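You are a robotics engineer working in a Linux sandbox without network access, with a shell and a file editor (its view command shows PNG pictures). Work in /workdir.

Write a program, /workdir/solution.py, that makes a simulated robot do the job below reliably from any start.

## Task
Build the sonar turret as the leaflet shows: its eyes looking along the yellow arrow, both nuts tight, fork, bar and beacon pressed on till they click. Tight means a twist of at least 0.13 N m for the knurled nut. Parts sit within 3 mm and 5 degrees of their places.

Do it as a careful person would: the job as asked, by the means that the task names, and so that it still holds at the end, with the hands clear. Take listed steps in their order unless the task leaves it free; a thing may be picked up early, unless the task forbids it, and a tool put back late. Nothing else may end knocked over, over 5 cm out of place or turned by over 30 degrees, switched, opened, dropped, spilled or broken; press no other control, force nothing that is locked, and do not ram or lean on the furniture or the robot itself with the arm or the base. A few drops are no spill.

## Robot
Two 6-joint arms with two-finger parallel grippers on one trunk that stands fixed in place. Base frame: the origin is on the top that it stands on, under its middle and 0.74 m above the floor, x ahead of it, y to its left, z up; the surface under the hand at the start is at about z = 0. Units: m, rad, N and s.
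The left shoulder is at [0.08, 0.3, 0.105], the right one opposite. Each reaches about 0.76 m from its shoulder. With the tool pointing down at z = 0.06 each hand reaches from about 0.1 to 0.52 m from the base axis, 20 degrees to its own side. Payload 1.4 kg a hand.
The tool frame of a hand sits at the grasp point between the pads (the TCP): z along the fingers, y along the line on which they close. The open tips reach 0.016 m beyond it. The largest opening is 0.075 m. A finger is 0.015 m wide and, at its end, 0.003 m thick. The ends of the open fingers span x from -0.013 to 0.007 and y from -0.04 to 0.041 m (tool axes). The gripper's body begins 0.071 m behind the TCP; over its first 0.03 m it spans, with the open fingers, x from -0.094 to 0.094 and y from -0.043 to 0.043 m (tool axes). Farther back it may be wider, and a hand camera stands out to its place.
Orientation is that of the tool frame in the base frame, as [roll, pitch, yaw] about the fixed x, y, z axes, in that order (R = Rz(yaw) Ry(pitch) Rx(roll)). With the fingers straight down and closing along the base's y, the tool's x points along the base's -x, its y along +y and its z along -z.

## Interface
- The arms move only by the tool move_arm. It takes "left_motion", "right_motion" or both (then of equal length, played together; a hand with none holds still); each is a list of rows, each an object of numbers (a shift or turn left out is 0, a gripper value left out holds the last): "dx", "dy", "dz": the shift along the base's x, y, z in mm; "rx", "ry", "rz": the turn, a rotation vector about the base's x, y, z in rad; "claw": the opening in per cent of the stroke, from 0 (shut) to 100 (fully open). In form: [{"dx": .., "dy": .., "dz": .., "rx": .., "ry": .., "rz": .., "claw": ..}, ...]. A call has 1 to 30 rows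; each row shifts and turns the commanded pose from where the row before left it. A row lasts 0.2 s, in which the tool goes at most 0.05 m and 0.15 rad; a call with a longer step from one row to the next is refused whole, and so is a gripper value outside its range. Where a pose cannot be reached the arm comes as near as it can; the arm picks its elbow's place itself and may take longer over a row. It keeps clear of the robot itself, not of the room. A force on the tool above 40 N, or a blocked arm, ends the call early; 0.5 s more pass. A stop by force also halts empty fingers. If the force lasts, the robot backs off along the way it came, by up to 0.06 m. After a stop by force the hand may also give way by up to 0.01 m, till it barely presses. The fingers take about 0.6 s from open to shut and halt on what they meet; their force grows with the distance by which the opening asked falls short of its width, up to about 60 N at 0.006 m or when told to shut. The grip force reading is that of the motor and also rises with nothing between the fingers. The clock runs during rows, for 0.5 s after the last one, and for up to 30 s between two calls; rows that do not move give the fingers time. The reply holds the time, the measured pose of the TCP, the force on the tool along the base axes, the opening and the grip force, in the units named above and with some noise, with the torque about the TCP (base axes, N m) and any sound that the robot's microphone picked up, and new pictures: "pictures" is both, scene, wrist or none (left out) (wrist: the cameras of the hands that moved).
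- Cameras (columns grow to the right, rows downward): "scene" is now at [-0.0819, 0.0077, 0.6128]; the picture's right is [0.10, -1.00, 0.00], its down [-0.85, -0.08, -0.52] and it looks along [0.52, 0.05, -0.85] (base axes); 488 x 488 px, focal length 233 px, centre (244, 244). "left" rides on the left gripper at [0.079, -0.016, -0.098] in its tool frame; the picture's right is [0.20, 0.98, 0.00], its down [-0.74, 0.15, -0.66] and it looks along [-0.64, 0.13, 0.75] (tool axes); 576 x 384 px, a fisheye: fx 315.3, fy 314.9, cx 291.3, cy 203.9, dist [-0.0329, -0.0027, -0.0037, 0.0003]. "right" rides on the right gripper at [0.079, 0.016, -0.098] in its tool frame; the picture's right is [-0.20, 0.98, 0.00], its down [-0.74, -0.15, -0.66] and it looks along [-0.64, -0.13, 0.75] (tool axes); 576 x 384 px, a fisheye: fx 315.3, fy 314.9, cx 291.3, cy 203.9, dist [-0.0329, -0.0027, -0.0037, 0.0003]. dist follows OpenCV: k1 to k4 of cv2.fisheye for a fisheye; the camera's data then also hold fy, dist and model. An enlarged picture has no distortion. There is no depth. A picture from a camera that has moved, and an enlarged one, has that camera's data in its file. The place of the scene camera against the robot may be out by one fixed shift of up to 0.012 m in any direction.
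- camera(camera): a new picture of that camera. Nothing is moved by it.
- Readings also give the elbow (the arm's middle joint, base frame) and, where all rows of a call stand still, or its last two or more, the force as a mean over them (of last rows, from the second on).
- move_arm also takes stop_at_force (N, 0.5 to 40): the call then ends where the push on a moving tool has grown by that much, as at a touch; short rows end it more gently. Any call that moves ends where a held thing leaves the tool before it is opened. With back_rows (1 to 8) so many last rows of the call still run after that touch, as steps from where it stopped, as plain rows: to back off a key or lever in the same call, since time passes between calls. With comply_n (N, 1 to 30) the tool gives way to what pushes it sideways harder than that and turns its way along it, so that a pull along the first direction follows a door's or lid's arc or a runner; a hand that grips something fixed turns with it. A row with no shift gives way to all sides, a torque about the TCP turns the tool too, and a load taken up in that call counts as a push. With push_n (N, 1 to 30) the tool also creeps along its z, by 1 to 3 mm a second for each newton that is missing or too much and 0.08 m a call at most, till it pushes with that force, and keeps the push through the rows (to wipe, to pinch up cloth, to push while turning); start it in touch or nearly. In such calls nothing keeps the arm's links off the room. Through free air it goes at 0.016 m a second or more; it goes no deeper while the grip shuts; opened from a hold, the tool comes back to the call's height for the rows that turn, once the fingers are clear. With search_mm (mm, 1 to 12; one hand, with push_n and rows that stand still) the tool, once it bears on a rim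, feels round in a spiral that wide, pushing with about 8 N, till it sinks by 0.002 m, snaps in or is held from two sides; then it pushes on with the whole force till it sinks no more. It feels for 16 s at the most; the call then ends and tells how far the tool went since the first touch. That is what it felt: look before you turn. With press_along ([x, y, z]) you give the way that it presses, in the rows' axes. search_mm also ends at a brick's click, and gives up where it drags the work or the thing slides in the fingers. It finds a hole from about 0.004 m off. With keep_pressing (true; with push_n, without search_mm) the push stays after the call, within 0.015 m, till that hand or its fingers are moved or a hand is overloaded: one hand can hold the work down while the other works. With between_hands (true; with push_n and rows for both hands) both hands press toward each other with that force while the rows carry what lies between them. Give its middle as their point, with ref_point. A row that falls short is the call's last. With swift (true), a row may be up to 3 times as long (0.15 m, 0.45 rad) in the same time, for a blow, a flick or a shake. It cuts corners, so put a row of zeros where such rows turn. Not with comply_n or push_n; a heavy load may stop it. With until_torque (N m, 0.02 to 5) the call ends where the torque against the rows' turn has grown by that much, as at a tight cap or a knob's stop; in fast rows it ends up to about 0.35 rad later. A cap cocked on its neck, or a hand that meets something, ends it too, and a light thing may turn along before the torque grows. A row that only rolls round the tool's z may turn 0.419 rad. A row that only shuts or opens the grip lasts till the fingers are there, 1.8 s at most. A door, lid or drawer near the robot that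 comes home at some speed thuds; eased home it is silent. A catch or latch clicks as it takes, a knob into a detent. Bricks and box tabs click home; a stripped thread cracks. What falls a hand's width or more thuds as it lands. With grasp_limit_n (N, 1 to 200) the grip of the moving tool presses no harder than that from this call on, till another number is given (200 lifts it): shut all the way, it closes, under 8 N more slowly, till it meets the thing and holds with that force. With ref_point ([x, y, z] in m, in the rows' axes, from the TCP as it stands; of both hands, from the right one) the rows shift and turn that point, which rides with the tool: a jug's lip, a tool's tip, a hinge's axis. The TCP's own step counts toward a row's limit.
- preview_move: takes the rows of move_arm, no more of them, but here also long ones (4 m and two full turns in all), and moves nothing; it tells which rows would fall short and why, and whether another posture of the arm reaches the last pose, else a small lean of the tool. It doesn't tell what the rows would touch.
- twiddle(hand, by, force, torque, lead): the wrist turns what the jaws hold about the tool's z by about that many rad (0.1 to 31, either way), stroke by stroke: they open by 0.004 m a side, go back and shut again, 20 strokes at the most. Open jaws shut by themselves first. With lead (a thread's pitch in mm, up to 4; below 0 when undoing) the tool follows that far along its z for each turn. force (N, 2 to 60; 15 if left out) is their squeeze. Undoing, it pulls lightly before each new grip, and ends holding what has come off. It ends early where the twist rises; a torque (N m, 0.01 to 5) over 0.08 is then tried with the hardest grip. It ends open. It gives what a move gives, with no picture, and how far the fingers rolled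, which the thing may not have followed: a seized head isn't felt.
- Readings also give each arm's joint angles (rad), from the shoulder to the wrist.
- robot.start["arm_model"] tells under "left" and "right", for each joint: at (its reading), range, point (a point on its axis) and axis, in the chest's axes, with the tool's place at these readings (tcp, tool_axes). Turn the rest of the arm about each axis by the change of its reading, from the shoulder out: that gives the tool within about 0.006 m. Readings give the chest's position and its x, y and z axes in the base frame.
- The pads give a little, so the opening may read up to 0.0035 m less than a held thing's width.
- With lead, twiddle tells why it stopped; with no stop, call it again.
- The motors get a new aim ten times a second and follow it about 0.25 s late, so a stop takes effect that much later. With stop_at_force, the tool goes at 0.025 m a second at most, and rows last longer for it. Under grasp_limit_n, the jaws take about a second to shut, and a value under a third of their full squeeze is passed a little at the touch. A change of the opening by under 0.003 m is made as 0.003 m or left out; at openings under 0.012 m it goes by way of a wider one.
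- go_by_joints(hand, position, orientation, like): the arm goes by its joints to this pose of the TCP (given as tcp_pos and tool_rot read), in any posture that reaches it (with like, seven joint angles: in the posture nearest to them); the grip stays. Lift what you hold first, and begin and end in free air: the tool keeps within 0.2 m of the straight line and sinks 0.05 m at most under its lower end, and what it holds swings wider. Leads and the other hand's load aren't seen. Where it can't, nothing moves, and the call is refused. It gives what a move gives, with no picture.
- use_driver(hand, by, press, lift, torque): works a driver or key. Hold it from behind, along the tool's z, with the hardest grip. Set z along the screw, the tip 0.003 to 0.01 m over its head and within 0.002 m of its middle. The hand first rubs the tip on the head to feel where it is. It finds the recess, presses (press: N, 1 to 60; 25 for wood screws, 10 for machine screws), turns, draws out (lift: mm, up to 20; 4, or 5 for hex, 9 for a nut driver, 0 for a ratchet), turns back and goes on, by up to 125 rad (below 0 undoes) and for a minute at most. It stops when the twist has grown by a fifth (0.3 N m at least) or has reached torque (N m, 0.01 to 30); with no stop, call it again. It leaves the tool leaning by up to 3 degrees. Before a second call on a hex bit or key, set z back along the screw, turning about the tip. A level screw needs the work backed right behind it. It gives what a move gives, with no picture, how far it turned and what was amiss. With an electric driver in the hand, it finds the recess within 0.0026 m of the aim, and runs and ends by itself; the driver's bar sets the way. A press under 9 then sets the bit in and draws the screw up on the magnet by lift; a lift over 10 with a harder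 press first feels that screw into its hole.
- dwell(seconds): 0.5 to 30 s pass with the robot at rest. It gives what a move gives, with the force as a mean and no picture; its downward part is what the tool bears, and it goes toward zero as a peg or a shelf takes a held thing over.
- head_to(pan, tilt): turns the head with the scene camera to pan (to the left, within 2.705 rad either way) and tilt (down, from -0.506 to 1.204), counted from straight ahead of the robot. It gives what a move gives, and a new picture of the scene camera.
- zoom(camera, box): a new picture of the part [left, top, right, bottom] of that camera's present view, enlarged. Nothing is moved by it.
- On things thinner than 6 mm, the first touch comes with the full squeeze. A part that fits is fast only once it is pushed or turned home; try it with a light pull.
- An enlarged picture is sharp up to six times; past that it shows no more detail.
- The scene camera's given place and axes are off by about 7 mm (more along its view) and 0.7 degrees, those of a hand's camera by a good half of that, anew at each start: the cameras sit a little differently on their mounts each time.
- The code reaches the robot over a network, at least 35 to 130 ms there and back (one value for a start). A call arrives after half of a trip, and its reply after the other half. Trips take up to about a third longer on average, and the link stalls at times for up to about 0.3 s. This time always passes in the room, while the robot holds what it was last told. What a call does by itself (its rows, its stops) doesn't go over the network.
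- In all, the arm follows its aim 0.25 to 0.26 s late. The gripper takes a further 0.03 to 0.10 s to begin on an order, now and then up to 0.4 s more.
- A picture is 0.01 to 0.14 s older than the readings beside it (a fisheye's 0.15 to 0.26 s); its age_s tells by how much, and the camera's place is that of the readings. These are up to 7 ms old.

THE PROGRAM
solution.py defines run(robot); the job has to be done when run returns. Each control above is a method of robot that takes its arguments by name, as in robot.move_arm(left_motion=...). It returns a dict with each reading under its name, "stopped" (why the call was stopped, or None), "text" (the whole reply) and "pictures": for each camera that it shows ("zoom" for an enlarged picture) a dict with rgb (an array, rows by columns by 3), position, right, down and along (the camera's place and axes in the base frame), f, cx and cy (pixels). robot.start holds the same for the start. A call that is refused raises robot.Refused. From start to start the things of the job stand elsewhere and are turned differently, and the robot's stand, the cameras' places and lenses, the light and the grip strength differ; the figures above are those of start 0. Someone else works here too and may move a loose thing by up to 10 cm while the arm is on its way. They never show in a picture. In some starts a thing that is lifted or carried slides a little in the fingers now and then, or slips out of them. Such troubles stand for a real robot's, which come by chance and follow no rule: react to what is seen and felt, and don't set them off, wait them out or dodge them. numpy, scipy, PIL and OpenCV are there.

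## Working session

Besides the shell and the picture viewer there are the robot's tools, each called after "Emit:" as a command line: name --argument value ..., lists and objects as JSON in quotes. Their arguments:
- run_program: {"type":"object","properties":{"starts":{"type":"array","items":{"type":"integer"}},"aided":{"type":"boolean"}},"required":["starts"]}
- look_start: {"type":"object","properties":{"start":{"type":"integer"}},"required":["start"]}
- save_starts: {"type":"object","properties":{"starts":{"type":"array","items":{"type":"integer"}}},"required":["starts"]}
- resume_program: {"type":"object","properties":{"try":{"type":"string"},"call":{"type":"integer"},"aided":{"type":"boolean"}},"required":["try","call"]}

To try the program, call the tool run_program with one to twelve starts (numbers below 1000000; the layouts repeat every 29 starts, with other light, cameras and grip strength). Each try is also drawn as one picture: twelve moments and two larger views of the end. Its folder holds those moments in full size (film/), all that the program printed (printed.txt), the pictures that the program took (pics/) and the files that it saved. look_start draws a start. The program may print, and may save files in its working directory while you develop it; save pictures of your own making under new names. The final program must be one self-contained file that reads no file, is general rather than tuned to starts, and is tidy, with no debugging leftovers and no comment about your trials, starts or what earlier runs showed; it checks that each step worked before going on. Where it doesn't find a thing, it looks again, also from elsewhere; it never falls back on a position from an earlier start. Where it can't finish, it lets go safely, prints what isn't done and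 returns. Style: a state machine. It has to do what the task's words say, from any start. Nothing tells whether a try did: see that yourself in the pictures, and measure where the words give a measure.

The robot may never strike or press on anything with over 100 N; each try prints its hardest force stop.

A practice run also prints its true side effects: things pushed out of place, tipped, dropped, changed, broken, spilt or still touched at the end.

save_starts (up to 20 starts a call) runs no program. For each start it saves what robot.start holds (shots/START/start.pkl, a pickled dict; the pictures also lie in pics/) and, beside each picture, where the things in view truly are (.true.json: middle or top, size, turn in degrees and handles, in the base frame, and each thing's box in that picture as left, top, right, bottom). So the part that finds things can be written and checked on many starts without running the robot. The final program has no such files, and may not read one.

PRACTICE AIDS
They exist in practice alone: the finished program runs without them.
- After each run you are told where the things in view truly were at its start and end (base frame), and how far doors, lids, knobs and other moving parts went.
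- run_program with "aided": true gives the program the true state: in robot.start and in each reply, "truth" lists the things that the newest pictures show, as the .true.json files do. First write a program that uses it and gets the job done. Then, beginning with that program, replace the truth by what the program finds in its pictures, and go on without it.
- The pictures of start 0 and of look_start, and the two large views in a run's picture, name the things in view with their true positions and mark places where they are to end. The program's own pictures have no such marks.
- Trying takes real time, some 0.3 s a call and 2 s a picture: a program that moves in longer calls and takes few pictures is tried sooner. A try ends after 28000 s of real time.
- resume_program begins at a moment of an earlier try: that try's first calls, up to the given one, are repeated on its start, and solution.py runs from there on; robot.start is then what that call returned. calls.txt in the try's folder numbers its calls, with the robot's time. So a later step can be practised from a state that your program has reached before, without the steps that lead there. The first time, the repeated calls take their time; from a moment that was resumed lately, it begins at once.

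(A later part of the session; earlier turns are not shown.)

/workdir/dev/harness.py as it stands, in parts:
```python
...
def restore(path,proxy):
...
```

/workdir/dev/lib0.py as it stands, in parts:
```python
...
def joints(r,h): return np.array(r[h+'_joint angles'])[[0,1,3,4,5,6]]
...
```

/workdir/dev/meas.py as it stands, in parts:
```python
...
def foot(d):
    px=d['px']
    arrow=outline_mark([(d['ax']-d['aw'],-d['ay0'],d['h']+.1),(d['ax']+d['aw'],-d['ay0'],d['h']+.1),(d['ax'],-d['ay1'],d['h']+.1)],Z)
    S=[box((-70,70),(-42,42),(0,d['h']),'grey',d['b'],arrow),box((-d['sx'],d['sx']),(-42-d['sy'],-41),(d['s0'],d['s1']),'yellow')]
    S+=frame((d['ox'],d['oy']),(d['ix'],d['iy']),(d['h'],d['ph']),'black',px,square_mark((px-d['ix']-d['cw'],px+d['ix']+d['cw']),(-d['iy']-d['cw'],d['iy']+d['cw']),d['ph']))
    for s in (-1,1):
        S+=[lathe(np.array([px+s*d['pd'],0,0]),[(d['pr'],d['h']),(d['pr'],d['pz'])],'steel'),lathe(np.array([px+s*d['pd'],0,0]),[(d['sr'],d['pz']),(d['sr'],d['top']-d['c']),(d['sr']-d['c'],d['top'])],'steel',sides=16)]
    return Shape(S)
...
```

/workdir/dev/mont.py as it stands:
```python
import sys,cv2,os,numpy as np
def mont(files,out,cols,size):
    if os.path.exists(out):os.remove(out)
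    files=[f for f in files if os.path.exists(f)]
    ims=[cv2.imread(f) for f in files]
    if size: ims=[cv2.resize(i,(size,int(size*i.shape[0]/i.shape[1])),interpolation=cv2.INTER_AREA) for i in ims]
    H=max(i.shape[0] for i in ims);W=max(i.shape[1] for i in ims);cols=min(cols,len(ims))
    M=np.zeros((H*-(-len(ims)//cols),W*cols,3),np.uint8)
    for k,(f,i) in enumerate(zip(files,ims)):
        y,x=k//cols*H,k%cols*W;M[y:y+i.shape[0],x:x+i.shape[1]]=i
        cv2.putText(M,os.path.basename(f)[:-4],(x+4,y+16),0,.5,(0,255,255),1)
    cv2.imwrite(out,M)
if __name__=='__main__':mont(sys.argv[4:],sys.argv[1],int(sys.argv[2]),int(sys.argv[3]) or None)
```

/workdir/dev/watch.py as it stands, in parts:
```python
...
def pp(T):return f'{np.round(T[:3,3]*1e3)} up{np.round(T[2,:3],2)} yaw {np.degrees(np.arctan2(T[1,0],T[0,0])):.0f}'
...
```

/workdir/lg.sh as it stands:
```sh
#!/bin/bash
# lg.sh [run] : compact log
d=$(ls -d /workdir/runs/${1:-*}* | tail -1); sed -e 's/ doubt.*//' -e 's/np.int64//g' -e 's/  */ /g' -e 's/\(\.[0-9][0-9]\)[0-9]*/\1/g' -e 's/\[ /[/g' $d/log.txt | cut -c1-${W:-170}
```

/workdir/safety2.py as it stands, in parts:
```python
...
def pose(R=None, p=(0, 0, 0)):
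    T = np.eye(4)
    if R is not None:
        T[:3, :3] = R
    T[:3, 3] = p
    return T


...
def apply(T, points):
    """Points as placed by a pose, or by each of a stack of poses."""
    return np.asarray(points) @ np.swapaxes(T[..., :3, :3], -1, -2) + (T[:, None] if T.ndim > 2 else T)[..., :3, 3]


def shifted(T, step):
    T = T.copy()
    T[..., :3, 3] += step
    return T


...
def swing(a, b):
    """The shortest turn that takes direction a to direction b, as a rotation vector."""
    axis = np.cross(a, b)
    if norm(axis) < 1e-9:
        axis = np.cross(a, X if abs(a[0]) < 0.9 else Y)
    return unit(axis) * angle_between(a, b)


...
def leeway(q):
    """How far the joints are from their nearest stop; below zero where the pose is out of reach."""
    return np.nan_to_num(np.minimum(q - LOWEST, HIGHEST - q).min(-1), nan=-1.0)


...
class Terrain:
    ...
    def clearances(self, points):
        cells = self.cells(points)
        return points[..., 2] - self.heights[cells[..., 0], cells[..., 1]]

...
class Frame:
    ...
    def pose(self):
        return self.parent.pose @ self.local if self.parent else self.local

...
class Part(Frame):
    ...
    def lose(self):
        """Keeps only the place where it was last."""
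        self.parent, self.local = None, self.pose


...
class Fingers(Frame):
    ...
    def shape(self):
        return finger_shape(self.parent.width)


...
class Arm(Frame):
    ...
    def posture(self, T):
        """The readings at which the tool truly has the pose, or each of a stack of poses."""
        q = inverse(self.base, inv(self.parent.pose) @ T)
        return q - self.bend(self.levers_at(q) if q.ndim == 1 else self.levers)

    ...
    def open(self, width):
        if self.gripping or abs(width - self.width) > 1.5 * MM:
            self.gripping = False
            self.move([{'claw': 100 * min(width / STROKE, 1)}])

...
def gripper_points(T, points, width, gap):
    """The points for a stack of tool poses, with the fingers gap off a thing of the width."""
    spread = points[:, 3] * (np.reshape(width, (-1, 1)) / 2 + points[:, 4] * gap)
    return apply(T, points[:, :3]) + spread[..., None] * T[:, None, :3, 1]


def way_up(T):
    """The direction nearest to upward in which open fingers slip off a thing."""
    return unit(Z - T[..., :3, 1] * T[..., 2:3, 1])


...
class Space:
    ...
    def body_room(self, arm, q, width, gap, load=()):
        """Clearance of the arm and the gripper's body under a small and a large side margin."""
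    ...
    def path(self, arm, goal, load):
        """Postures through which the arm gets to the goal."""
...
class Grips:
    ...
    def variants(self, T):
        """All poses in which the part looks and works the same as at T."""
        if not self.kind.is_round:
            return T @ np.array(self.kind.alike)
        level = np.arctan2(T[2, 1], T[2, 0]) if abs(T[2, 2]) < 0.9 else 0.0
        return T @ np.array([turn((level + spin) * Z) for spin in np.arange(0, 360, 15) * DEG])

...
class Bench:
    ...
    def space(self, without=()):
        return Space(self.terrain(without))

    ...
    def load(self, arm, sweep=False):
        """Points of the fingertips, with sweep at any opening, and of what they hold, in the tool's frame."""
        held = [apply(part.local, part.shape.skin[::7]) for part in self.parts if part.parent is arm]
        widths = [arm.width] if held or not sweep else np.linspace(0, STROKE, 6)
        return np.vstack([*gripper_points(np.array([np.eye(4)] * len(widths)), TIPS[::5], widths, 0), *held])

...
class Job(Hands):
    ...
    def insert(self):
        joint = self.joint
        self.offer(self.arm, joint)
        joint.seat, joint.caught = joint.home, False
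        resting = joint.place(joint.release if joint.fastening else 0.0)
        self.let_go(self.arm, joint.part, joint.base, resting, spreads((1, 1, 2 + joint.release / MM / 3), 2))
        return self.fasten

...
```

```bash
cd /workdir; cat dev/t5.py; cat dev/t3.py; cat dev/harness.py; cat dev/p6_find.py | head -110
```

```text
import sys,os;sys.path.insert(0,'/workdir/dev');os.chdir('/tmp')
from watch import *
job=restore('/workdir/runs/052_start14/ck_120*',None)
job.ground=Terrain(usable=job.ground.usable)
for shape in (BOARD, HOLDERS, RISERS):job.ground.stamp(shape, job.board)
for outline, height in KEEP_OUT:job.ground.block(apply(job.board, outline), height)
jt=job.joints[3];part=jt.part
B=inv(job.board);print('board',pp(job.board),'nut',apply(B,part.middle),'left base',apply(B@job.stand.pose,job.left.base))
space=job.space([part]);arm=job.left
for dx in (0,):
    poses,widths,c0=jt.grips.table
    T=(jt.grips.variants(part.pose)[:,None,None]@poses)
    ok=np.broadcast_to(np.isfinite(c0),T.shape[:3]);W=np.broadcast_to(widths,T.shape[:3])[ok];idx=np.argwhere(ok);T=T[ok]
    q=arm.posture(T);m=(leeway(q)>0.04)&(T[:,2,2]<-.6);T,W,idx,q=T[m],W[m],idx[m],q[m]
    c=space.costs(arm,T,W)
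    print('finite',np.isfinite(c).sum(),c.min())
    P=gripper_points(T,BODY,W,GAP);cl=space.near.clearances(P)
    for k in np.argsort(-cl.min(1))[:4].tolist()+list(range(0,len(T),12)):
        i=cl[k].argmin();print(idx[k],'z',T[k,:3,2],f'{cl[k,i]*1e3:.0f}',BODY[i,:3]*1e3,apply(B,P[k,i]),f'reach up {leeway(arm.posture(shifted(T[k],HOVER*Z))):.2f}')

for y in (0.15,0.19,0.22,0.25):
  out=[]
  for x in (-0.23,-0.25,-0.27,-0.3,-0.33,-0.36):
    T=pose(np.eye(3),apply(job.board,at(x,y,0)));out.append((jt.grips.rate(space,arm,T)[0]+c0).min())
  print(y,np.array(out))
print('-----')
for x,y in ((-0.27,0.19),(-0.285,0.205),(-0.33,0.19)):
    P0=pose(np.eye(3),apply(job.board,at(x,y,0)));print('##',x,y)
    T=(jt.grips.variants(P0)[:,None,None]@poses)
    ok=np.broadcast_to(np.isfinite(c0),T.shape[:3]);W=np.broadcast_to(widths,T.shape[:3])[ok];idx=np.argwhere(ok);T=T[ok]
    q=arm.posture(T);m=(leeway(q)>0.04)&(T[:,2,2]<-.6)&(idx[:,0]<12)&(idx[:,1]>=6);T,W,idx,q=T[m],W[m],idx[m],q[m]
    P=gripper_points(T,BODY,W,GAP);cl=space.near.clearances(P)
    for k in range(len(T)):
        i=cl[k].argmin();print('#',idx[k],f'{cl[k,i]*1e3:.0f}',np.round(BODY[i,:3]*1e3),apply(B,P[k,i]),f'lee {leeway(q[k]):.2f} up {leeway(arm.posture(shifted(T[k],HOVER*Z))):.2f} tips {space.tight.clearances(gripper_points(T[k:k+1],TIPS,W[k],GAP)).min()*1e3:.1f} body {space.body_room(arm,q[k:k+1],W[k],GAP)[0][0]*1e3:.0f}')
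import sys,os;sys.path.insert(0,'/workdir/dev');os.chdir('/tmp')
from watch import *
job=restore(sys.argv[1],None)
for j in job.joints:j.caught=False
jt=job.joints[int(sys.argv[2])] if len(sys.argv)>2 else job.joint;part=jt.part
space=job.space([part])
placing = jt.grips.rate(space, job.left, jt.place(jt.release), GAP / 2)[0]
plan=Plan(jt.grips, space, {job.left: placing, job.right: placing + np.inf},jt.part.pose)
def show(c):return {r:np.flatnonzero(np.isfinite(c[r])).tolist() for r in range(len(c)) if np.isfinite(c[r]).any()}
def rng(d):return {r:(v[0],v[-1],len(v)) for r,v in d.items()}
t=jt.grips.table[2]
print('placing',rng(show(placing+t)))
for a in job.arms:
    print(a.side,'first',rng(show(plan.first[a][0]+t)));print('   onward',rng(show(plan.onward[a]+t)))
print(plan.best()[0])
print({(tuple(np.round(T[:2,3],2).tolist()),tuple(np.round(T[2,:3],1).tolist())) for c,T in plan.stops})
"""development wrapper: counts calls, draws fits, checkpoints"""
import sys,os,pickle,time,glob
from pa_bench import *
import pa_bench
from dbg import draw
np.set_printoptions(precision=2,suppress=True,linewidth=170)
U=np.r_[[1000]*3,[180/np.pi]*3]
LOG=open('log.txt','a',buffering=1)
def log(*a): print(f'[{S.n}]',*a,file=LOG)
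class S: n=0;k=0;truth={}
class Proxy:
    def __init__(s,robot): s.r=robot;s.start=robot.start;s.Refused=robot.Refused
    def __getattr__(s,name):
        if name.startswith('_'): raise AttributeError
        def f(**kw):
            r=getattr(s.r,name)(**kw);S.n+=1
            if name!='zoom':S.r=r
            o={k:v for k,v in kw.items() if 'motion' not in k and k not in('box','camera','press_along','grasp_limit_n')}
            extra=[l for l in r['text'].split('\n') if l.split(':')[0] not in s.start and 'mean force' not in l and 'joints allow' not in l and 'stopped in row' not in l and l.strip() and name not in('zoom','head_to')]
            if r['stopped'] or extra or (o and name!='head_to'): log(name,o,r['stopped'],extra)
            return r
        return f
_match=Bench.match
def match(self,arm,view,thing,extra=0.0,starts=None):
    d=np.sqrt(np.diag(self.belief.doubt(arm.camera,thing)))*U
    r=_match(self,arm,view,thing,extra,starts)
    e=difference(r.pose@shift(thing.pivot),thing.pose@shift(thing.pivot))*U
    log(f'  see {thing.name} {r.share:.2f} e',e,'doubt',d)
    im=draw(view,[(thing.shape,r.pose)],self.bodies([thing])+([] if thing is arm.fingers else [(arm.fingers.shape,arm.pose)]),gain=1.3)
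    cv2.putText(im,f'{r.share:.2f}',(500,26),0,.9,(0,255,255),2)
    os.makedirs('fits',exist_ok=True);S.k+=1;cv2.imwrite(f'fits/{S.n:03d}_{S.k%10}{thing.name}.jpg',im,[1,85])
    if thing is not arm.fingers and (r.share<0.6 or os.environ.get('KEEP')==thing.name) and S.k%1==0 and len(glob.glob('fits/*.pk'))<12:
        pickle.dump((view.rgb,view.f,view.centre,view.T,view.bias,thing.name,thing.pose,r.pose),open(f'fits/{S.n:03d}_{S.k%10}{thing.name}.pk','wb'))
    return r
Bench.match=match
class Pk(pickle.Pickler):
    def persistent_id(s,o):
        if isinstance(o,Proxy):return('robot',)
        for nm,D in(('K',KINDS),('S',SHAPES),('G',GRIPS)):
            if isinstance(o,(Kind,Shape,Grips)):
                for k,v in D.items():
                    if v is o:return(nm,k)
        if isinstance(o,np.ndarray) and o.size>1e6:
            import zlib;return('A',zlib.compress(o.tobytes(),1),o.shape,o.dtype.str)
def save(obj,tag):
    Pk(open(f'ck_{S.n:03d}_{tag}.pkl','wb')).dump((S.n,obj));log('checkpoint',tag)
def restore(path,proxy):
    class Up(pickle.Unpickler):
        def persistent_load(s,p):
            if p[0]=='robot':return proxy
            if p[0]=='A':
                import zlib;return np.frombuffer(zlib.decompress(p[1]),p[3]).reshape(p[2]).copy()
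            return{'K':KINDS,'S':SHAPES,'G':GRIPS}[p[0]][p[1]]
    S.n,obj=Up(open(sorted(glob.glob(path))[-1],'rb')).load()
    return obj
from p3_parts import *
from p4_vision import *


# ---------------------------------------------------------------- the room as a map of heights

class Terrain:
    """The height of whatever stands on each millimetre of the desk, and where things may be set down."""

    CORNER, CELLS = np.array([-0.4, -0.75]), np.array([1400, 1650])

    def __init__(self, heights=None, usable=None):
        self.heights, self.usable = np.zeros(self.CELLS, np.float32) if heights is None else heights, usable

    def cells(self, points):
        return np.clip((points[..., :2] - self.CORNER) / MM, 0, self.CELLS - 1).astype(int)

    def clearances(self, points):
        cells = self.cells(points)
        return points[..., 2] - self.heights[cells[..., 0], cells[..., 1]]

    def stamp(self, shape, T):
        """Adds a shape, as seen from far above."""
        corners = self.cells(apply(T, shape.vertices))
        (x0, y0), (x1, y1) = corners.min(0), corners.max(0) + 1
        eye = np.array([*T[:2, 3], 100.0])
        rays = unit(np.pad(np.mgrid[x0:x1, y0:y1].reshape(2, -1).T * MM + MM / 2 + self.CORNER,
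                           ((0, 0), (0, 1))) - eye)
        tops = eye[2] + rays[:, 2] * cast([(shape, shift(-eye) @ T)], rays)[0]
        np.maximum(self.heights[x0:x1, y0:y1], tops.reshape(x1 - x0, y1 - y0), self.heights[x0:x1, y0:y1],
                   casting='unsafe')

    def block(self, outline, height):
        """Adds an upright prism."""
        cells = self.cells(outline)
        low, high = cells.min(0), cells.max(0) + 1
        corners = ((outline[:, :2] - self.CORNER) / MM - low)[:, ::-1].astype(np.int32)
        prism = cv2.fillConvexPoly(np.zeros(high - low, np.float32), cv2.convexHull(corners), float(height))
        patch = self.heights[low[0]:high[0], low[1]:high[1]]
        np.maximum(patch, prism, patch)

    def copy(self):
        return Terrain(self.heights.copy(), self.usable)

    def widened(self, millimetres):
        disc = cv2.getStructuringElement(cv2.MORPH_ELLIPSE, (2 * millimetres + 1,) * 2)
        return Terrain(cv2.dilate(self.heights, disc), self.usable)

    def rest(self, shape, T, along=Z):
        """The pose, shifted along an upward direction till the shape just touches."""
        for _ in range(1 if along is Z else 3):
            T = shift(-along / along[2] * self.clearances(apply(T, shape.skin)).min()) @ T
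        return T


# ---------------------------------------------------------------- finding the board and the parts

def stitch(tiles):
    """One picture from enlarged pictures of the same camera."""
    centres = np.array([(tile['cx'], tile['cy']) for tile in tiles])
    centre = centres.max(0)
    width, height = (centre - centres.min(0) + len(tiles[0]['rgb'])).astype(int)
    rgb = np.full((height, width, 3), 128, np.uint8)
    for tile, own in zip(tiles, centres):
        scale = tiles[0]['f'] / tile['f']
        warp = np.c_[scale * np.eye(2), centre - scale * own + (scale - 1) / 2]
        cv2.warpAffine(tile['rgb'], warp, (width, height), rgb, cv2.INTER_LINEAR, cv2.BORDER_TRANSPARENT)
    return dict(tiles[0], rgb=rgb, cx=centre[0], cy=centre[1])


def blobs(mask, opening=3):
    """The pixels of each connected patch, largest first."""
    mask = cv2.morphologyEx(mask.astype(np.uint8), cv2.MORPH_OPEN, np.ones((opening, opening)))
    count, labels, stats, _ = cv2.connectedComponentsWithStats(mask)
    patches = [np.argwhere(labels[y:y + h, x:x + w] == k)[:, ::-1] + (x, y)
               for k, (x, y, w, h, area) in enumerate(stats) if k and area > 20]
    return sorted(patches, key=len, reverse=True)


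def outline_board(view):
    """The board's rough pose from its green, and how large it appears against its true size."""
    patches = blobs(view.mask('green'), 1 + 2 * int(view.f / 300 + 0.5))
    if not patches:
        return None, 0.0
    pixels = np.vstack([patch for patch in patches if len(patch) > len(patches[0]) / 10])
    middle, sides, degrees = cv2.minAreaRect(view.on_level(pixels, BOARD_TOP)[:, :2].astype(np.float32))
    yaw = degrees * DEG + (np.pi / 2 if sides[0] < sides[1] else 0)
    yaw += np.pi * (rot(yaw * Z)[:2, 1] @ middle < 0)
    return pose(rot(yaw * Z), (*middle, 0)), sum(sides) / (BOARD.high - BOARD.low)[:2].sum()


def level_on_board(view):
    """Corrects the view's camera pose so that the board lies level on the desk. Gives the
    board's pose and the share of its edges that were found."""
    T, scale = outline_board(view)
    eye = view.T[:3, 3]
    T = shift((T[:3, 3] - eye) * (1 / scale - 1)) @ T
    T, share, *_ = fit(BOARD, T, view, (), (14, 10, 6, 3, 2, 2), spreads(20, 1.2))
    level = pose(rot(swing(T[:3, 2], Z)) @ T[:3, :3], T[:3, 3] * (1, 1, 0))
    view.T = level @ inv(T) @ view.T
    return level, share


SURE, PLAUSIBLE = 0.72, 0.5


class Kind:
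    """What a part looks like: its telling colour and how much of it shows (mm²), the ways up on
    which it rests, and the half turns that leave it the same (alike) or nearly so (twins)."""
```

```bash
cd /workdir; ls runs/059_start51/pics | sed -n '1,400p' | awk -F_ '$1>=262 && $1<=320' | grep png | tr '\n' ' '; ls runs/059_start51/fits | awk -F_ '$1>=262 && $1<=320' | tr '\n' ' '; cat fm.sh
```

```text
267_zoom.png 277_zoom.png 286_zoom.png 299_zoom.png 300_zoom.png 303_zoom.png 304_zoom.png 305_zoom.png 308_zoom.png 309_zoom.png 310_zoom.png 312_zoom.png 313_zoom.png 314_zoom.png 316_zoom.png 320_zoom.png 262_5foot.jpg 262_6plate.jpg 262_7nut.jpg 265_8nut.jpg 265_8nut.pk 267_9nut.jpg 267_9nut.pk 269_0nut.jpg 271_1nut.jpg 271_1nut.pk 273_2nut.jpg 273_2nut.pk 275_3nut.jpg 275_3nut.pk 277_4nut.jpg 277_4nut.pk 281_5nut.jpg 281_5nut.pk 283_6nut.jpg 285_7nut.jpg 288_8nut.jpg 295_9nut.jpg 295_9nut.pk 310_0nut.jpg 313_1nut.jpg 316_2nut.jpg #!/bin/bash
# fm.sh run cols size pattern...
r=$1;c=$2;s=$3;shift 3
f=();for p in "$@"; do f+=($(ls /workdir/runs/$r/fits/$p)); done
python /workdir/dev/mont.py /workdir/pics/m.png $c $s "${f[@]}"
```

```bash
cd /workdir; ./fm.sh 059_start51 4 330 '26[579]*nut.jpg' '27*nut.jpg' '28*nut.jpg' '29*nut.jpg' '31*nut.jpg'; sed -n 110,230p dev/p6_find.py
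```

```text
    def __init__(self, name, colour, area, ups, alike=(), twins=(), is_round=False):
        self.name, self.shape, self.colour, self.is_round = name, SHAPES[name], colour, is_round
        self.area, self.ups = area * MM ** 2, unit(ups)
        bulk = max(self.shape.solids, key=lambda solid: solid.radius).centre
        self.alike = [np.eye(4)] + [turn(np.pi * axis) for axis in alike]
        self.twins = [np.eye(4)] + [turn(np.pi * axis, bulk) for axis in twins]
        self.coloured = np.array([solid.colour == colour for solid in self.shape.solids] + [False])

    @functools.cache
    def attitudes(self, leaning):
        """Turns in which it may lie: flat, or else leaning on something."""
        leans = [lean * d for lean in (0.4, 0.8) for d in circle(Z, 4)] if leaning else [ORIGIN]
        found = []
        for up, lean, yaw in itertools.product(self.ups, leans, np.arange(0, 360, 15) * DEG):
            R = rot(yaw * Z) @ rot(lean) @ rot(swing(up, Z))
            if not found or self.turn_from(np.array(found), R).min() > 10 * DEG:
                found.append(R)
        return found

    def turn_from(self, A, B):
        """The angle between attitudes, leaving aside turns that make no difference."""
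        if self.is_round:
            return np.arccos(np.clip(A[..., :3, 2] @ B[:3, 2], -1, 1))
        traces = [(A[..., :3, :3] * (B[:3, :3] @ S[:3, :3])).sum((-1, -2)) for S in self.alike]
        return np.arccos(np.clip((np.max(traces, 0) - 1) / 2, -1, 1))


KINDS = {kind.name: kind for kind in (
    Kind('foot', 'grey', 12000, [Z], twins=[Z]),
    Kind('servo', 'blue', 1700, [Z, Y, -Y, (0.96, 0, 0.27), (-0.96, 0, 0.27)], twins=[X, Y, Z]),
    Kind('plate', 'steel', 2700, [Z], alike=[Z]),
    Kind('nut', 'brass', 350, [Z, -Z, Y], twins=[X], is_round=True),
    Kind('fork', 'orange', 1200, [(0, 1, -0.07), Z], alike=[Z]),
    Kind('sensor', 'blue', 800, [Y, -Y, (0, 0.39, 0.92), (0, 0.45, -0.89)], twins=[Y]),
    Kind('bar', 'orange', 1100, [Z, Y], alike=[Z], twins=[X]),
    Kind('beacon', 'red', 280, [(0, 1, -0.05)], is_round=True))}


def silhouettes(view, bodies, border=2):
    mask = np.zeros(view.size[::-1], np.uint8)
    for shape, T in bodies:
        for solid in shape.solids:
            seen = apply(inv(view.T) @ T, solid.vertices)
            if seen[:, 2].min() > 0.02:
                cv2.fillConvexPoly(mask, cv2.convexHull(view.pixels(seen).astype(np.int32)), 1)
    return cv2.dilate(mask, np.ones((2 * border + 1,) * 2)) > 0


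def colour_agreement(kind, view, T, others=()):
    """How well the places where the part would show its colour match those where the view does."""
    back = inv(view.T)
    corners = view.project(apply(T, kind.shape.vertices))
    low, high = corners.min(0), corners.max(0)
    pixels = grid(*np.linspace(low - (high - low) * 0.1, high + (high - low) * 0.1, 36).T)
    pixels = pixels[view.shows(pixels)]
    which = cast([(kind.shape, back @ T)] + [(s, back @ P) for s, P in others], view.rays(pixels))[1]
    free = which < len(kind.shape.solids)
    expected = kind.coloured[which[free]]
    seen = view.mask(kind.colour)[tuple(np.round(pixels[free]).astype(int).T[::-1])]
    return (expected & seen).sum() / max((expected | seen).sum(), 1)


def best_fit(kind, view, poses, reach, others=(), tries=5):
    """The best of several rough poses, each slid by up to reach (m) and fitted: (merit, pose)."""
    per_mm = view.f * MM / norm(apply(poses[0], kind.shape.centre) - view.T[:3, 3])
    scale = max(1, round(per_mm * 1.2))
    ranked = slide(view, kind.shape, poses, others, reach * per_mm / MM, scale)
    ranked = sorted(ranked[:3 * tries], key=lambda r: -r[0] - 0.3 * colour_agreement(kind, view, r[1], others))
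    results = [(0.0, poses[0])]
    for _, T in ranked[:tries]:
        T, share, *_ = fit(kind.shape, T, view, others, (2 * scale + 1, scale + 2, 3, 2), spreads(10, 17))
        results.append((0.6 * share + 0.4 * colour_agreement(kind, view, T, others), T))
    return max(results, key=lambda result: result[0])


def recognise(kind, view, patch, ground, others=(), leaning=False):
    """The pose that best explains a patch of the part's colour: (merit, pose)."""
    ray = view.T[:3, :3] @ view.rays(patch.mean(0))
    middle = Shape([s for s in kind.shape.solids if s.colour == kind.colour]).centre
    spot = view.on_level(patch.mean(0), 0.02)
    poses = [ground.rest(kind.shape, pose(R, spot - R @ middle), -ray) for R in kind.attitudes(leaning)]
    near = view.around(spot, kind.shape.radius + 0.03)
    merit, T = best_fit(kind, near, poses, 0.25 * kind.shape.radius + 3 * MM, others, 12 if leaning else 5)
    return merit, ground.rest(kind.shape, T, -ray)


def detect(view, names, ground, known, allowed):
    """Finds the named parts among what the known bodies leave unexplained, at places that
    allowed(point) accepts. Gives (name, pose, merit) for those that it finds."""
    names, known, found = list(names), list(known), []
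    for colour in ('grey', 'steel', 'blue', 'orange', 'red', 'brass'):
        tried = {}
        while kinds := {KINDS[name] for name in names if KINDS[name].colour == colour}:
            mask = view.mask(colour) & ~silhouettes(view, known)
            for patch in blobs(mask, int(view.f / 50) if colour == 'grey' else 3):
                spot = view.on_level(patch.mean(0), 0.02)
                area = len(patch) * (apply(inv(view.T), spot)[2] / view.f) ** 2
                near = [(s, P) for s, P in known if norm(apply(P, s.centre) - spot) < s.radius + 0.05]
                for kind in kinds:
                    key = kind.name, len(patch), *patch[0]
                    if key not in tried and allowed(spot) and 0.15 < area / kind.area < 2.4:
                        tried[key] = recognise(kind, view, patch, ground, near), (kind, view, patch, ground, near)
            if max((merit for (merit, _), _ in tried.values()), default=1) < SURE:
                for key, (flat, case) in tried.items():
                    if case:
                        tried[key] = max(flat, recognise(*case, leaning=True), key=lambda r: r[0]), None
            best = max(tried, key=lambda key: tried[key][0][0], default=None)
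            if best is None or tried[best][0][0] < PLAUSIBLE:
                break
            merit, T = tried[best][0]
            names.remove(best[0])
            found.append((best[0], T, merit))
            known.append((SHAPES[best[0]], T))
            tried = {key: tried[key] for key in tried if key[1:] != best[1:] and key[0] in names}
    return found
```

View /workdir/pics/m.png

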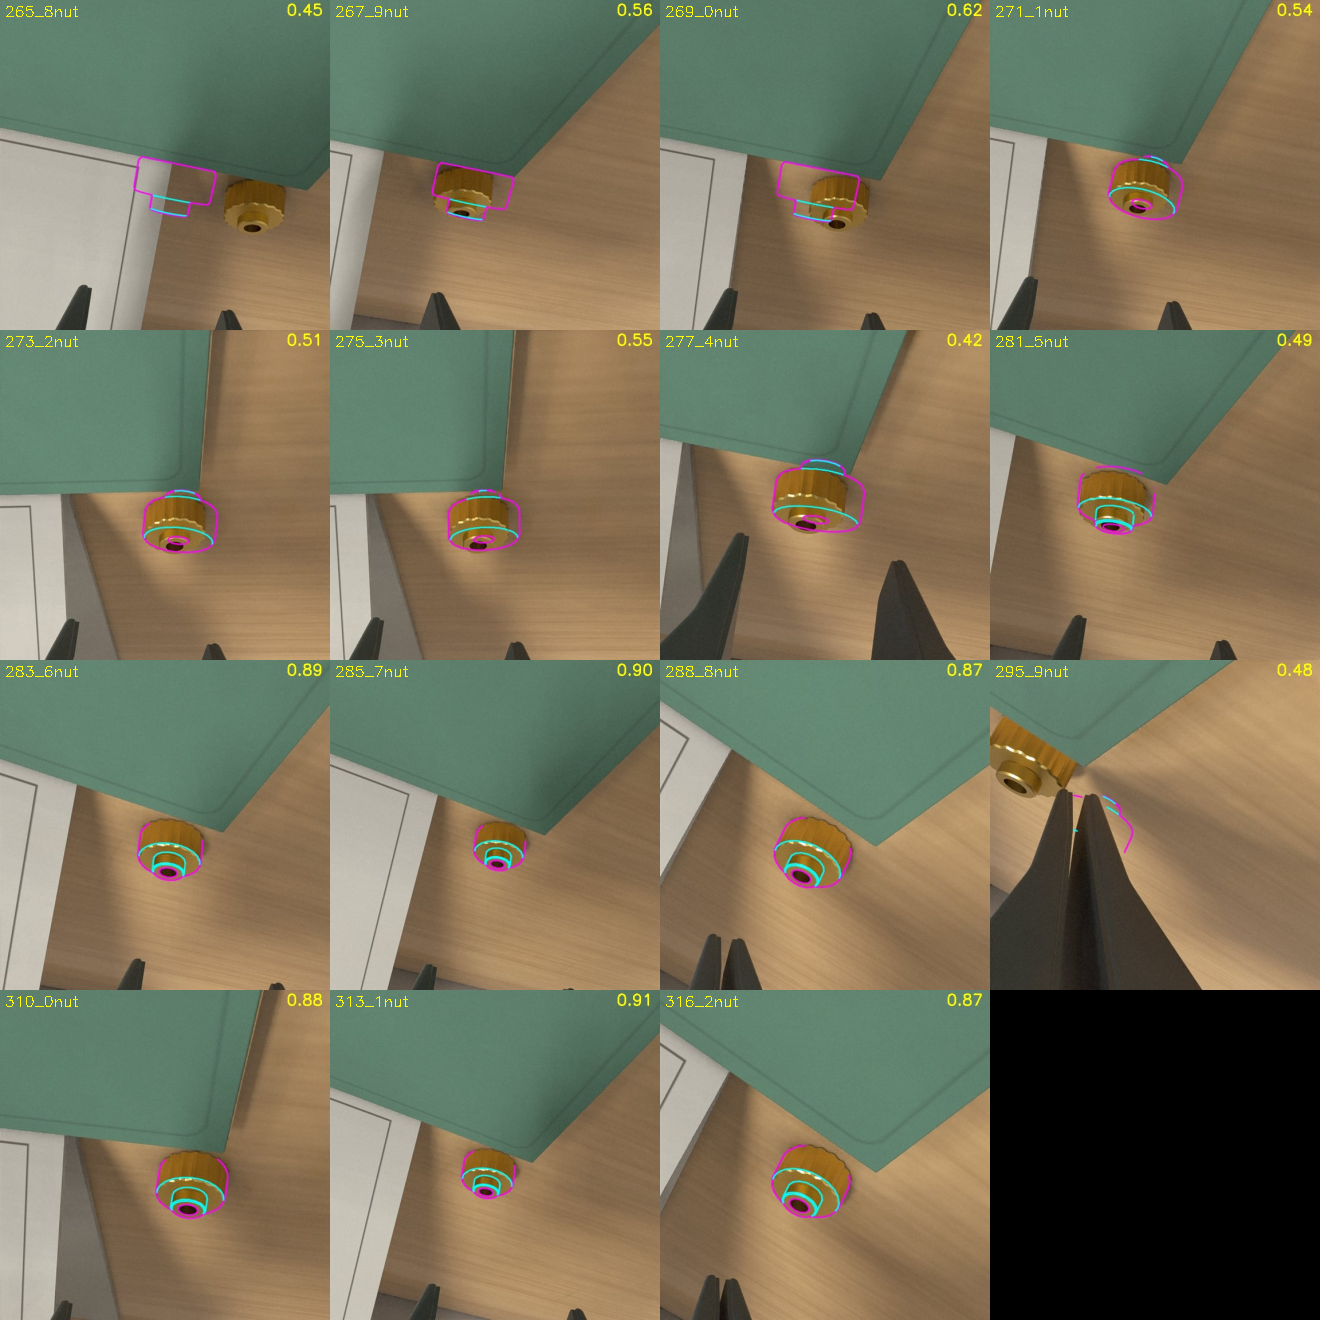

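```bash
cd /workdir; W=150 ./lg.sh 058_start22 | grep 'find nut\|identify nut\|plan\|set_down nut' | head -30; echo; W=150 ./lg.sh 059_start51 | grep 'find\|identify nut\|search' | head -40; python dev/mont.py pics/m.png 2 700 runs/059_start51/survey010.jpg runs/059_start51/survey305.jpg runs/058_start22/survey01*.jpg runs/059_start28/survey011.jpg
```

```text
[10] find nut [365. -42. 11.] up[0.13 -0.01 0.99] yaw 1
[10] find nut NOT FOUND
[10] find nut NOT FOUND
[39] find nut [365. -42. 11.] up[0.13 -0.01 0.99] yaw 1
[39] find nut NOT FOUND
[39] find nut NOT FOUND
[41] find nut [602. 135. 25.] up[-0.03 0.31 -0.95] yaw -90
[59] plan 0.02 left (1, 0) toolz [0. -0. -1.] stops 0
[84] plan 0.08 left (0, 47) toolz [0.08 0.09 -0.99] stops 0
[110] plan 0.47 left (3, 47) toolz [0.02 -0.07 -1. ] stops 0
[113] identify nut True [364. -43. 12.] up[0.01 -0.02 1. ] yaw 1
[113] plan 0.20 left (1, 0) toolz [0.01 -0.02 -1. ] stops 0
[116] identify nut True [364. -43. 12.] up[0.01 -0.01 1. ] yaw 1
[260] plan 7.44 left (7, 17) toolz [0.46 -0.37 -0.8 ] stops 39
[264] find nut [628. 135. 0.] up[-0.06 -0.04 1. ] yaw 9
[265] identify nut True [638. 131. 10.] up[0.02 -0. -1. ] yaw 9
[265] plan inf left (0, 0) toolz [-0.02 -0. 1. ] stops 39
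[267] identify nut True [638. 132. 10.] up[0.02 0. -1. ] yaw 9
[270] identify nut True [638. 132. 10.] up[0.01 0. -1. ] yaw 9
[277] identify nut True [646. 136. 10.] up[0.01 0.01 -1. ] yaw 9
[277] plan inf left (0, 0) toolz [-0.01 0.01 1. ] stops 39
[279] identify nut True [645. 135. 10.] up[0.01 0.01 -1. ] yaw 9
[281] identify nut True [646. 135. 10.] up[0.01 0.01 -1. ] yaw 9
[288] identify nut True [655. 154. 10.] up[0.01 -0. -1. ] yaw 9
[288] plan 21.12 left (8, 20) toolz [0.48 -0.18 -0.86] stops 39
[293] identify nut True [656. 153. 10.] up[0.01 -0.01 -1. ] yaw 10
[302] set_down nut [355. 131. 21.] up[-0.87 -0.5 -0. ] yaw 150 toolz [-0.3 -0.52 -0.8 ]
[309] identify nut True [357. 134. 21.] up[-0.87 -0.5 0.02] yaw 152
[309] plan 0.85 left (1, 40) toolz [0.24 0.41 -0.88] stops 0
[314] identify nut True [359. 135. 21.] up[-0.87 -0.5 0.03] yaw 153

[10] find foot [327. 115. 14.] up[-0. 0.01 1. ] yaw -135
[10] find servo [250. 200. 0.] up[-0.01 0.01 1. ] yaw 117
[10] find plate [475. 194. 23.] up[0.01 0.02 1. ] yaw 46
[10] find nut [371. -34. 11.] up[0.09 -0.02 1. ] yaw 1
[10] find nut NOT FOUND
[10] find fork [186. 40. 21.] up[0.03 1. -0.06] yaw -64
[10] find sensor [326. 227. 12.] up[-0.01 0.39 0.92] yaw 7
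[10] find bar [160. 123. 0.] up[0. -0.01 1. ] yaw 91
[10] find beacon [151. -42. 21.] up[0.06 1. -0.05] yaw 59
[10] find nut NOT FOUND
[33] == search the servo t=44 cpu=7
[40] find servo [250. 200. 0.] up[-0.01 0.01 1. ] yaw 117
[40] find plate [475. 194. 23.] up[0.01 0.02 1. ] yaw 46
[40] find nut [371. -34. 11.] up[0.09 -0.02 1. ] yaw 1
[40] find nut NOT FOUND
[40] find fork [186. 40. 21.] up[0.03 1. -0.06] yaw -64
[40] find sensor [326. 227. 12.] up[-0.01 0.39 0.92] yaw 7
[40] find bar [160. 123. 0.] up[0. -0.01 1. ] yaw 91
[40] find beacon [151. -42. 21.] up[0.06 1. -0.05] yaw 59
[40] find nut NOT FOUND
[42] find nut [593. 141. 26.] up[0.08 0.35 -0.93] yaw -148
[114] identify nut True [370. -34. 12.] up[-0.01 -0. 1. ] yaw 1
[116] identify nut True [370. -34. 12.] up[-0.01 -0. 1. ] yaw 1
[266] find nut [611. 161. 26.] up[-0.11 0.49 -0.87] yaw -122
[267] identify nut True [609. 161. 26.] up[-0.13 0.52 -0.84] yaw -123
[270] find nut [617. 166. 11.] up[0.01 0.16 0.99] yaw 2
[271] identify nut True [620. 165. 11.] up[-0.02 0.2 0.98] yaw 2
[274] find nut [622. 169. 12.] up[0.12 0.24 0.96] yaw 89
[275] identify nut True [625. 167. 11.] up[0.15 0.18 0.97] yaw 88
[282] find nut [636. 148. 12.] up[-0.01 -0. -1. ] yaw -176
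[283] identify nut True [640. 147. 11.] up[-0.01 -0.01 -1. ] yaw -176
[285] identify nut True [640. 147. 11.] up[-0.01 -0.01 -1. ] yaw -176
[288] identify nut True [641. 148. 11.] up[-0.01 -0.01 -1. ] yaw -176
[296] find nut NOT FOUND
[296] find nut NOT FOUND
[296] identify nut False [662. 169. 11.] up[-0.01 -0.01 -1. ] yaw -176
[296] == search the second nut t=476 cpu=44
[305] find nut NOT FOUND
[305] find fork [186. 40. 21.] up[0.03 1. -0.06] yaw -64
[305] find sensor [326. 227. 12.] up[-0.01 0.39 0.92] yaw 7
```

View /workdir/pics/m.png

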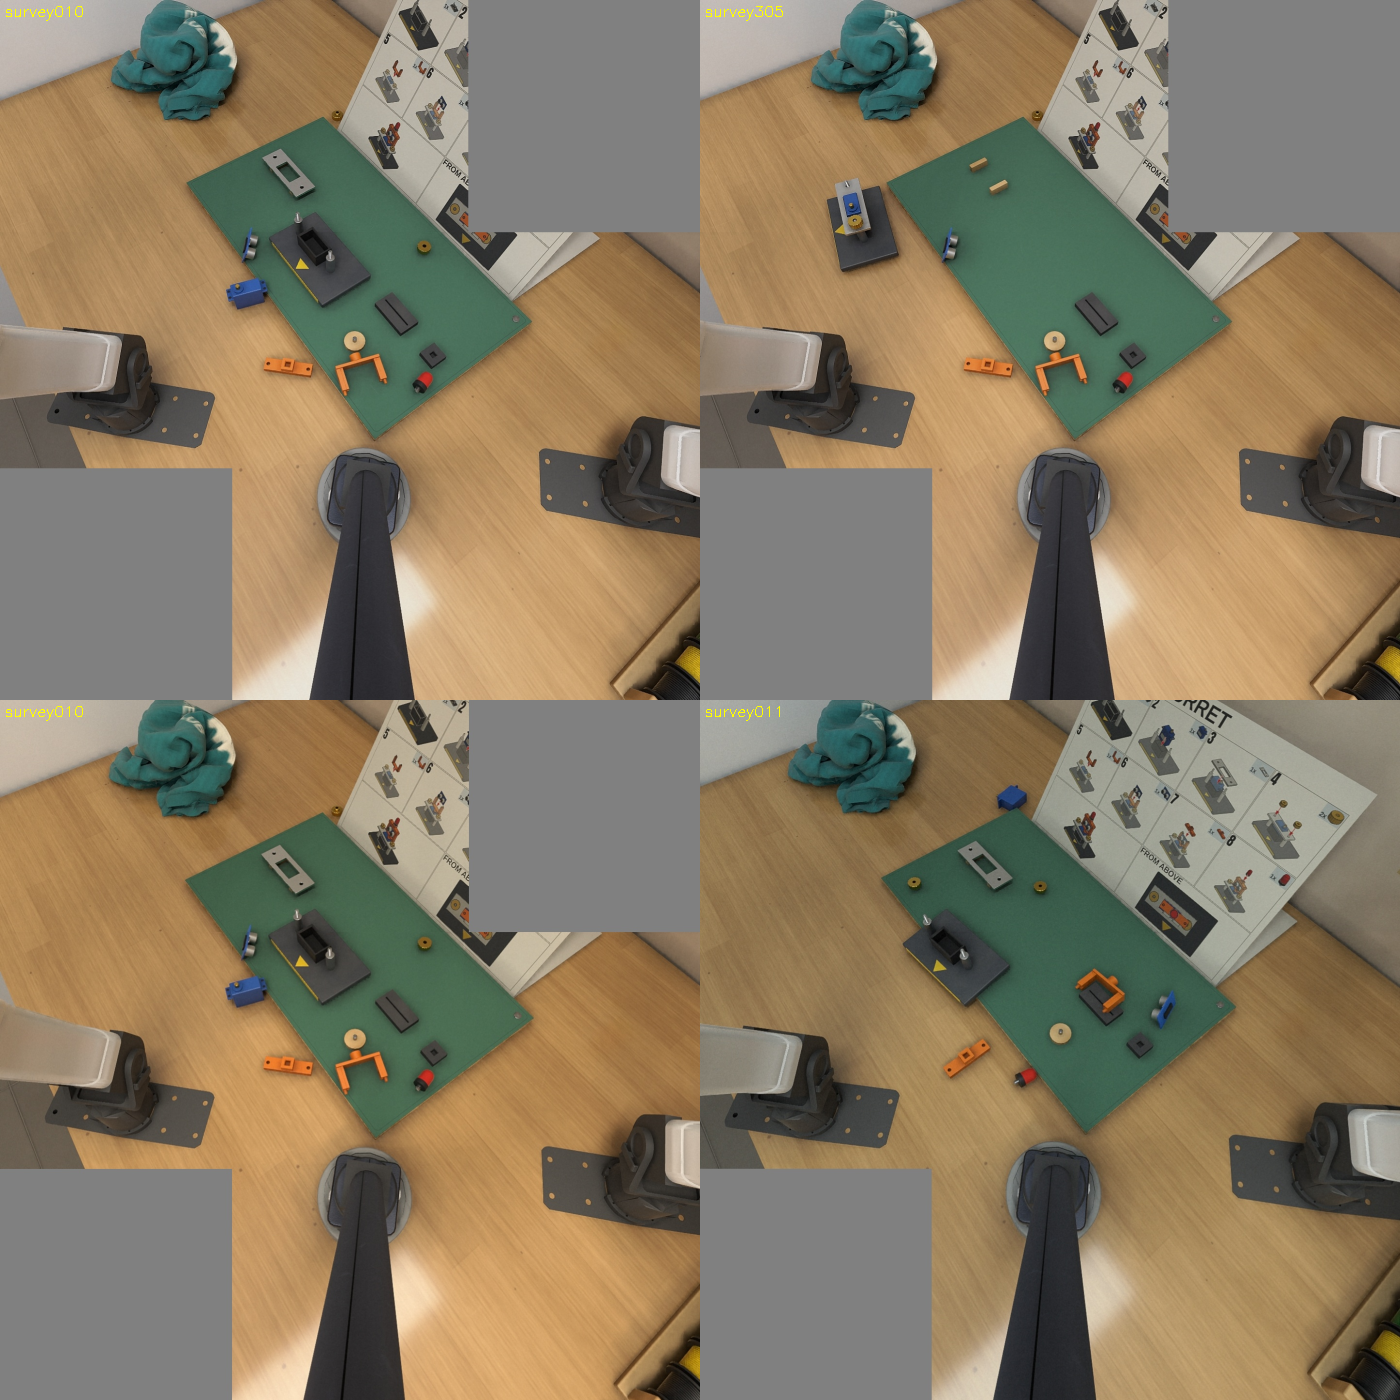

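```bash
cd /workdir; ls shots | tr '\n' ' '; python - <<'E'
import json,glob,numpy as np
for f in glob.glob('/workdir/shots/0/pics/*scene*.true.json')+glob.glob('/workdir/shots/0/*scene*.true.json'):
    d=json.load(open(f))
    for t in (d if isinstance(d,list) else d.get('things',d)):
        if 'leaflet' in str(t) or 'board' in str(t):print(t)
E
sed -n 1,92p dev/p3_parts.py | grep -n -i 'board\|HOLDERS\|RISERS\|nut' 
```

```text
0 1 10 11 12 13 14 15 16 17 18 19 2 20 21 22 23 24 25 26 27 28 3 4 5 6 7 8 9 {'name': 'turret parts board', 'centre': [0.341, 0.077, 0.013], 'size': [0.5, 0.27, 0.025], 'yaw': -135.0, 'tilt': 0, 'foot_top_z': [0.0, 0.025], 'box': [159, 170, 324, 320]}
{'name': 'leaflet', 'centre': [0.504, -0.087, 0.133], 'size': [0.42, 0.193, 0.265], 'yaw': -135.0, 'tilt': 0, 'foot_top_z': [0.0, 0.265], 'box': [229, 88, 386, 251]}
44:def make_nut():
83:SHAPES = {'foot': make_foot(), 'servo': make_servo(), 'plate': make_plate(), 'nut': make_nut(),
87:# The parts board, with the leaflet toward its +y, and what is fixed on it.
88:BOARD_TOP = 11 * MM
89:BOARD = Shape([box((-250, 250), (-135, 135), (10, 11), 'green'), box((-250, 250), (-135, 135), (0, 10), 'wood')])
90:HOLDERS = Shape([box((107, 163), (-24, 4), (11, 21), 'black'), box((198, 222), (-22, 2), (11, 21), 'black'),
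92:RISERS = Shape([box((x - 5, x + 5), (-10, 20), (11, 23), 'wood') for x in (-188, -132)])
```

```bash
cd /workdir; cat > dev/t7.py <<'E'
"""why is there no grip? args: ck, part index, x y z, up, yaw"""
import sys,os;sys.path.insert(0,'/workdir/dev');os.chdir('/tmp')
from watch import *
def why(job,jt,P0,arm=None):
    arm=arm or job.left;space=job.space([jt.part]);B=inv(job.board)
    poses,widths,c0=jt.grips.table
    T=(jt.grips.variants(P0)[:,None,None]@poses)
    ok=np.broadcast_to(np.isfinite(c0),T.shape[:3]);W=np.broadcast_to(widths,T.shape[:3])[ok];idx=np.argwhere(ok);T=T[ok]
    m=(T[:,2,2]<-.2)&(np.abs(T[:,2,1])<.7);T,W,idx=T[m],W[m],idx[m]
    q=arm.posture(T);m=np.minimum(leeway(q),leeway(arm.posture(shifted(T,.015*Z))))>0.04;T,W,idx,q=T[m],W[m],idx[m],q[m]
    tips=gripper_points(T,TIPS,W,GAP);tc=np.minimum(space.tight.clearances(tips),space.tight.clearances(tips+12*MM*way_up(T)[:,None]))
    P=gripper_points(T,BODY,W,GAP);cl=space.near.clearances(P);room=space.body_room(arm,q,W,GAP)[0]
    print('middle in board',apply(B,apply(P0,jt.part.shape.centre))*1e3,'reachable',len(T),'tips ok',(tc.min(1)>.3e-3).sum(),'body ok',(room>2e-3).sum(),'both',((tc.min(1)>.3e-3)&(room>2e-3)).sum())
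    for k in np.argsort(-np.minimum(tc.min(1),room-2e-3))[:10]:
        i=cl[k].argmin();j=tc[k].argmin()
        print(idx[k],'z',T[k,:3,2],'q',q[k],f'tips {tc[k,j]*1e3:.1f}',np.round(apply(B,tips[k,j])*1e3),f'body {room[k]*1e3:.0f} {cl[k,i]*1e3:.0f}',np.round(BODY[i,:3]*1e3),np.round(apply(B,P[k,i])*1e3))
def lying(kind,p,up,yaw):
    R=rot(swing(np.array(up,float),Z));R=rot((yaw*DEG-np.arctan2(R[1,0],R[0,0]))*Z)@R
    return pose(R,np.array(p)*MM)
if __name__=='__main__':
    job=restore('/workdir/runs/059_start28/ck_034*',None);job.foot.lose();print(pp(job.board),job.stand.pose[:3,3])
    why(job,job.joints[0],lying(0,(624,148,3),(0,1,0),151))
    job=restore('/workdir/runs/059_start51/ck_262*',None);print(pp(job.board),job.stand.pose[:3,3])
    why(job,job.joints[3],pose(rot(np.pi*X),at(640,147,11)*MM))
E
OMP_NUM_THREADS=1 python dev/t7.py
```

```text
[341.  58.  -0.] up[ 0. -0.  1.] yaw -135 [0. 0. 0.]
middle in board [-285.1   131.22    3.  ] reachable 6 tips ok 0 body ok 4 both 0
[ 0 20 20] z [ 0.44 -0.24 -0.87] q [-0.25  1.14 -1.02  0.91 -0.12  0.26] tips -2.5 [-263.  142.   -3.] body 20 20 [  6. -13. -22.] [-241.  129.   31.]
[ 0 20 19] z [ 0.53 -0.3  -0.79] q [-0.24  0.92 -0.55  0.53 -0.16  0.24] tips -3.0 [-264.  143.   -3.] body 5 5 [ 95. -32. -96.] [-214.   13.   32.]
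[ 0 18 20] z [ 0.44 -0.24 -0.87] q [-0.25  1.16 -1.04  0.91 -0.12  0.25] tips -5.1 [-259.  145.   -5.] body 17 17 [  6. -13. -22.] [-242.  131.   28.]
[ 0 18 19] z [ 0.53 -0.3  -0.79] q [-0.24  0.93 -0.56  0.53 -0.16  0.24] tips -5.4 [-259.  146.   -5.] body 3 3 [ 95. -32. -96.] [-214.   15.   30.]
[ 0 20 18] z [ 0.62 -0.34 -0.71] q [-0.22  0.81 -0.27  0.24 -0.2   0.23] tips -3.3 [-264.  143.   -3.] body -14 -14 [ 96. -32. -96.] [-213.   10.   13.]
[ 0 18 18] z [ 0.62 -0.34 -0.71] q [-0.23  0.82 -0.28  0.24 -0.2   0.23] tips -5.4 [-260.  147.   -5.] body -16 -16 [ 96. -32. -96.] [-213.   12.   11.]
[359.  83.  -0.] up[-0.  0.  1.] yaw -135 [0.02 0.01 0.  ]
middle in board [-242.58  155.57    5.  ] reachable 660 tips ok 10 body ok 4 both 0
[16  8 18] z [ 0.35 -0.61 -0.71] q [-0.16  0.92 -0.54  0.63 -0.57  0.76] tips 0.2 [-259.  154.    0.] body 6 6 [ 95. -32. -96.] [-251.    5.   17.]
[ 4  9 18] z [ 0.35 -0.61 -0.71] q [-0.16  0.92 -0.54  0.63 -0.57  0.76] tips 0.2 [-259.  154.    0.] body 6 6 [ 95. -32. -96.] [-251.    5.   17.]
[ 4  7 18] z [ 0.35 -0.61 -0.71] q [-0.16  0.93 -0.54  0.63 -0.57  0.76] tips -1.2 [-259.  156.   -1.] body 4 4 [ 95. -32. -96.] [-251.    7.   15.]
[16  6 18] z [ 0.35 -0.61 -0.71] q [-0.16  0.93 -0.54  0.63 -0.57  0.76] tips -1.2 [-259.  156.   -1.] body 4 4 [ 95. -32. -96.] [-251.    7.   15.]
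[15  8 18] z [ 0.5  -0.5  -0.71] q [-0.19  0.81 -0.31  0.38 -0.4   0.48] tips 0.2 [-258.  150.    0.] body 0 0 [-40. -13. -22.] [-214.  156.   60.]
[ 3  9 18] z [ 0.5  -0.5  -0.71] q [-0.19  0.81 -0.31  0.38 -0.4   0.48] tips 0.2 [-258.  150.    0.] body 0 0 [-40. -13. -22.] [-214.  156.   60.]
[ 4  5 18] z [ 0.35 -0.61 -0.71] q [-0.16  0.93 -0.55  0.62 -0.57  0.76] tips -2.6 [-258.  157.   -3.] body -2 -2 [-40. -13. -22.] [-214.  152.   58.]
[16  4 18] z [ 0.35 -0.61 -0.71] q [-0.16  0.93 -0.55  0.62 -0.57  0.76] tips -2.6 [-258.  157.   -3.] body -2 -2 [-40. -13. -22.] [-214.  152.   58.]
[16  2 18] z [ 0.35 -0.61 -0.71] q [-0.16  0.94 -0.55  0.62 -0.57  0.75] tips -4.0 [-253.  157.   -4.] body -4 -4 [-40. -13. -22.] [-214.  153.   56.]
[ 4  3 18] z [ 0.35 -0.61 -0.71] q [-0.16  0.94 -0.55  0.62 -0.57  0.75] tips -4.0 [-253.  157.   -4.] body -4 -4 [-40. -13. -22.] [-214.  153.   56.]
```

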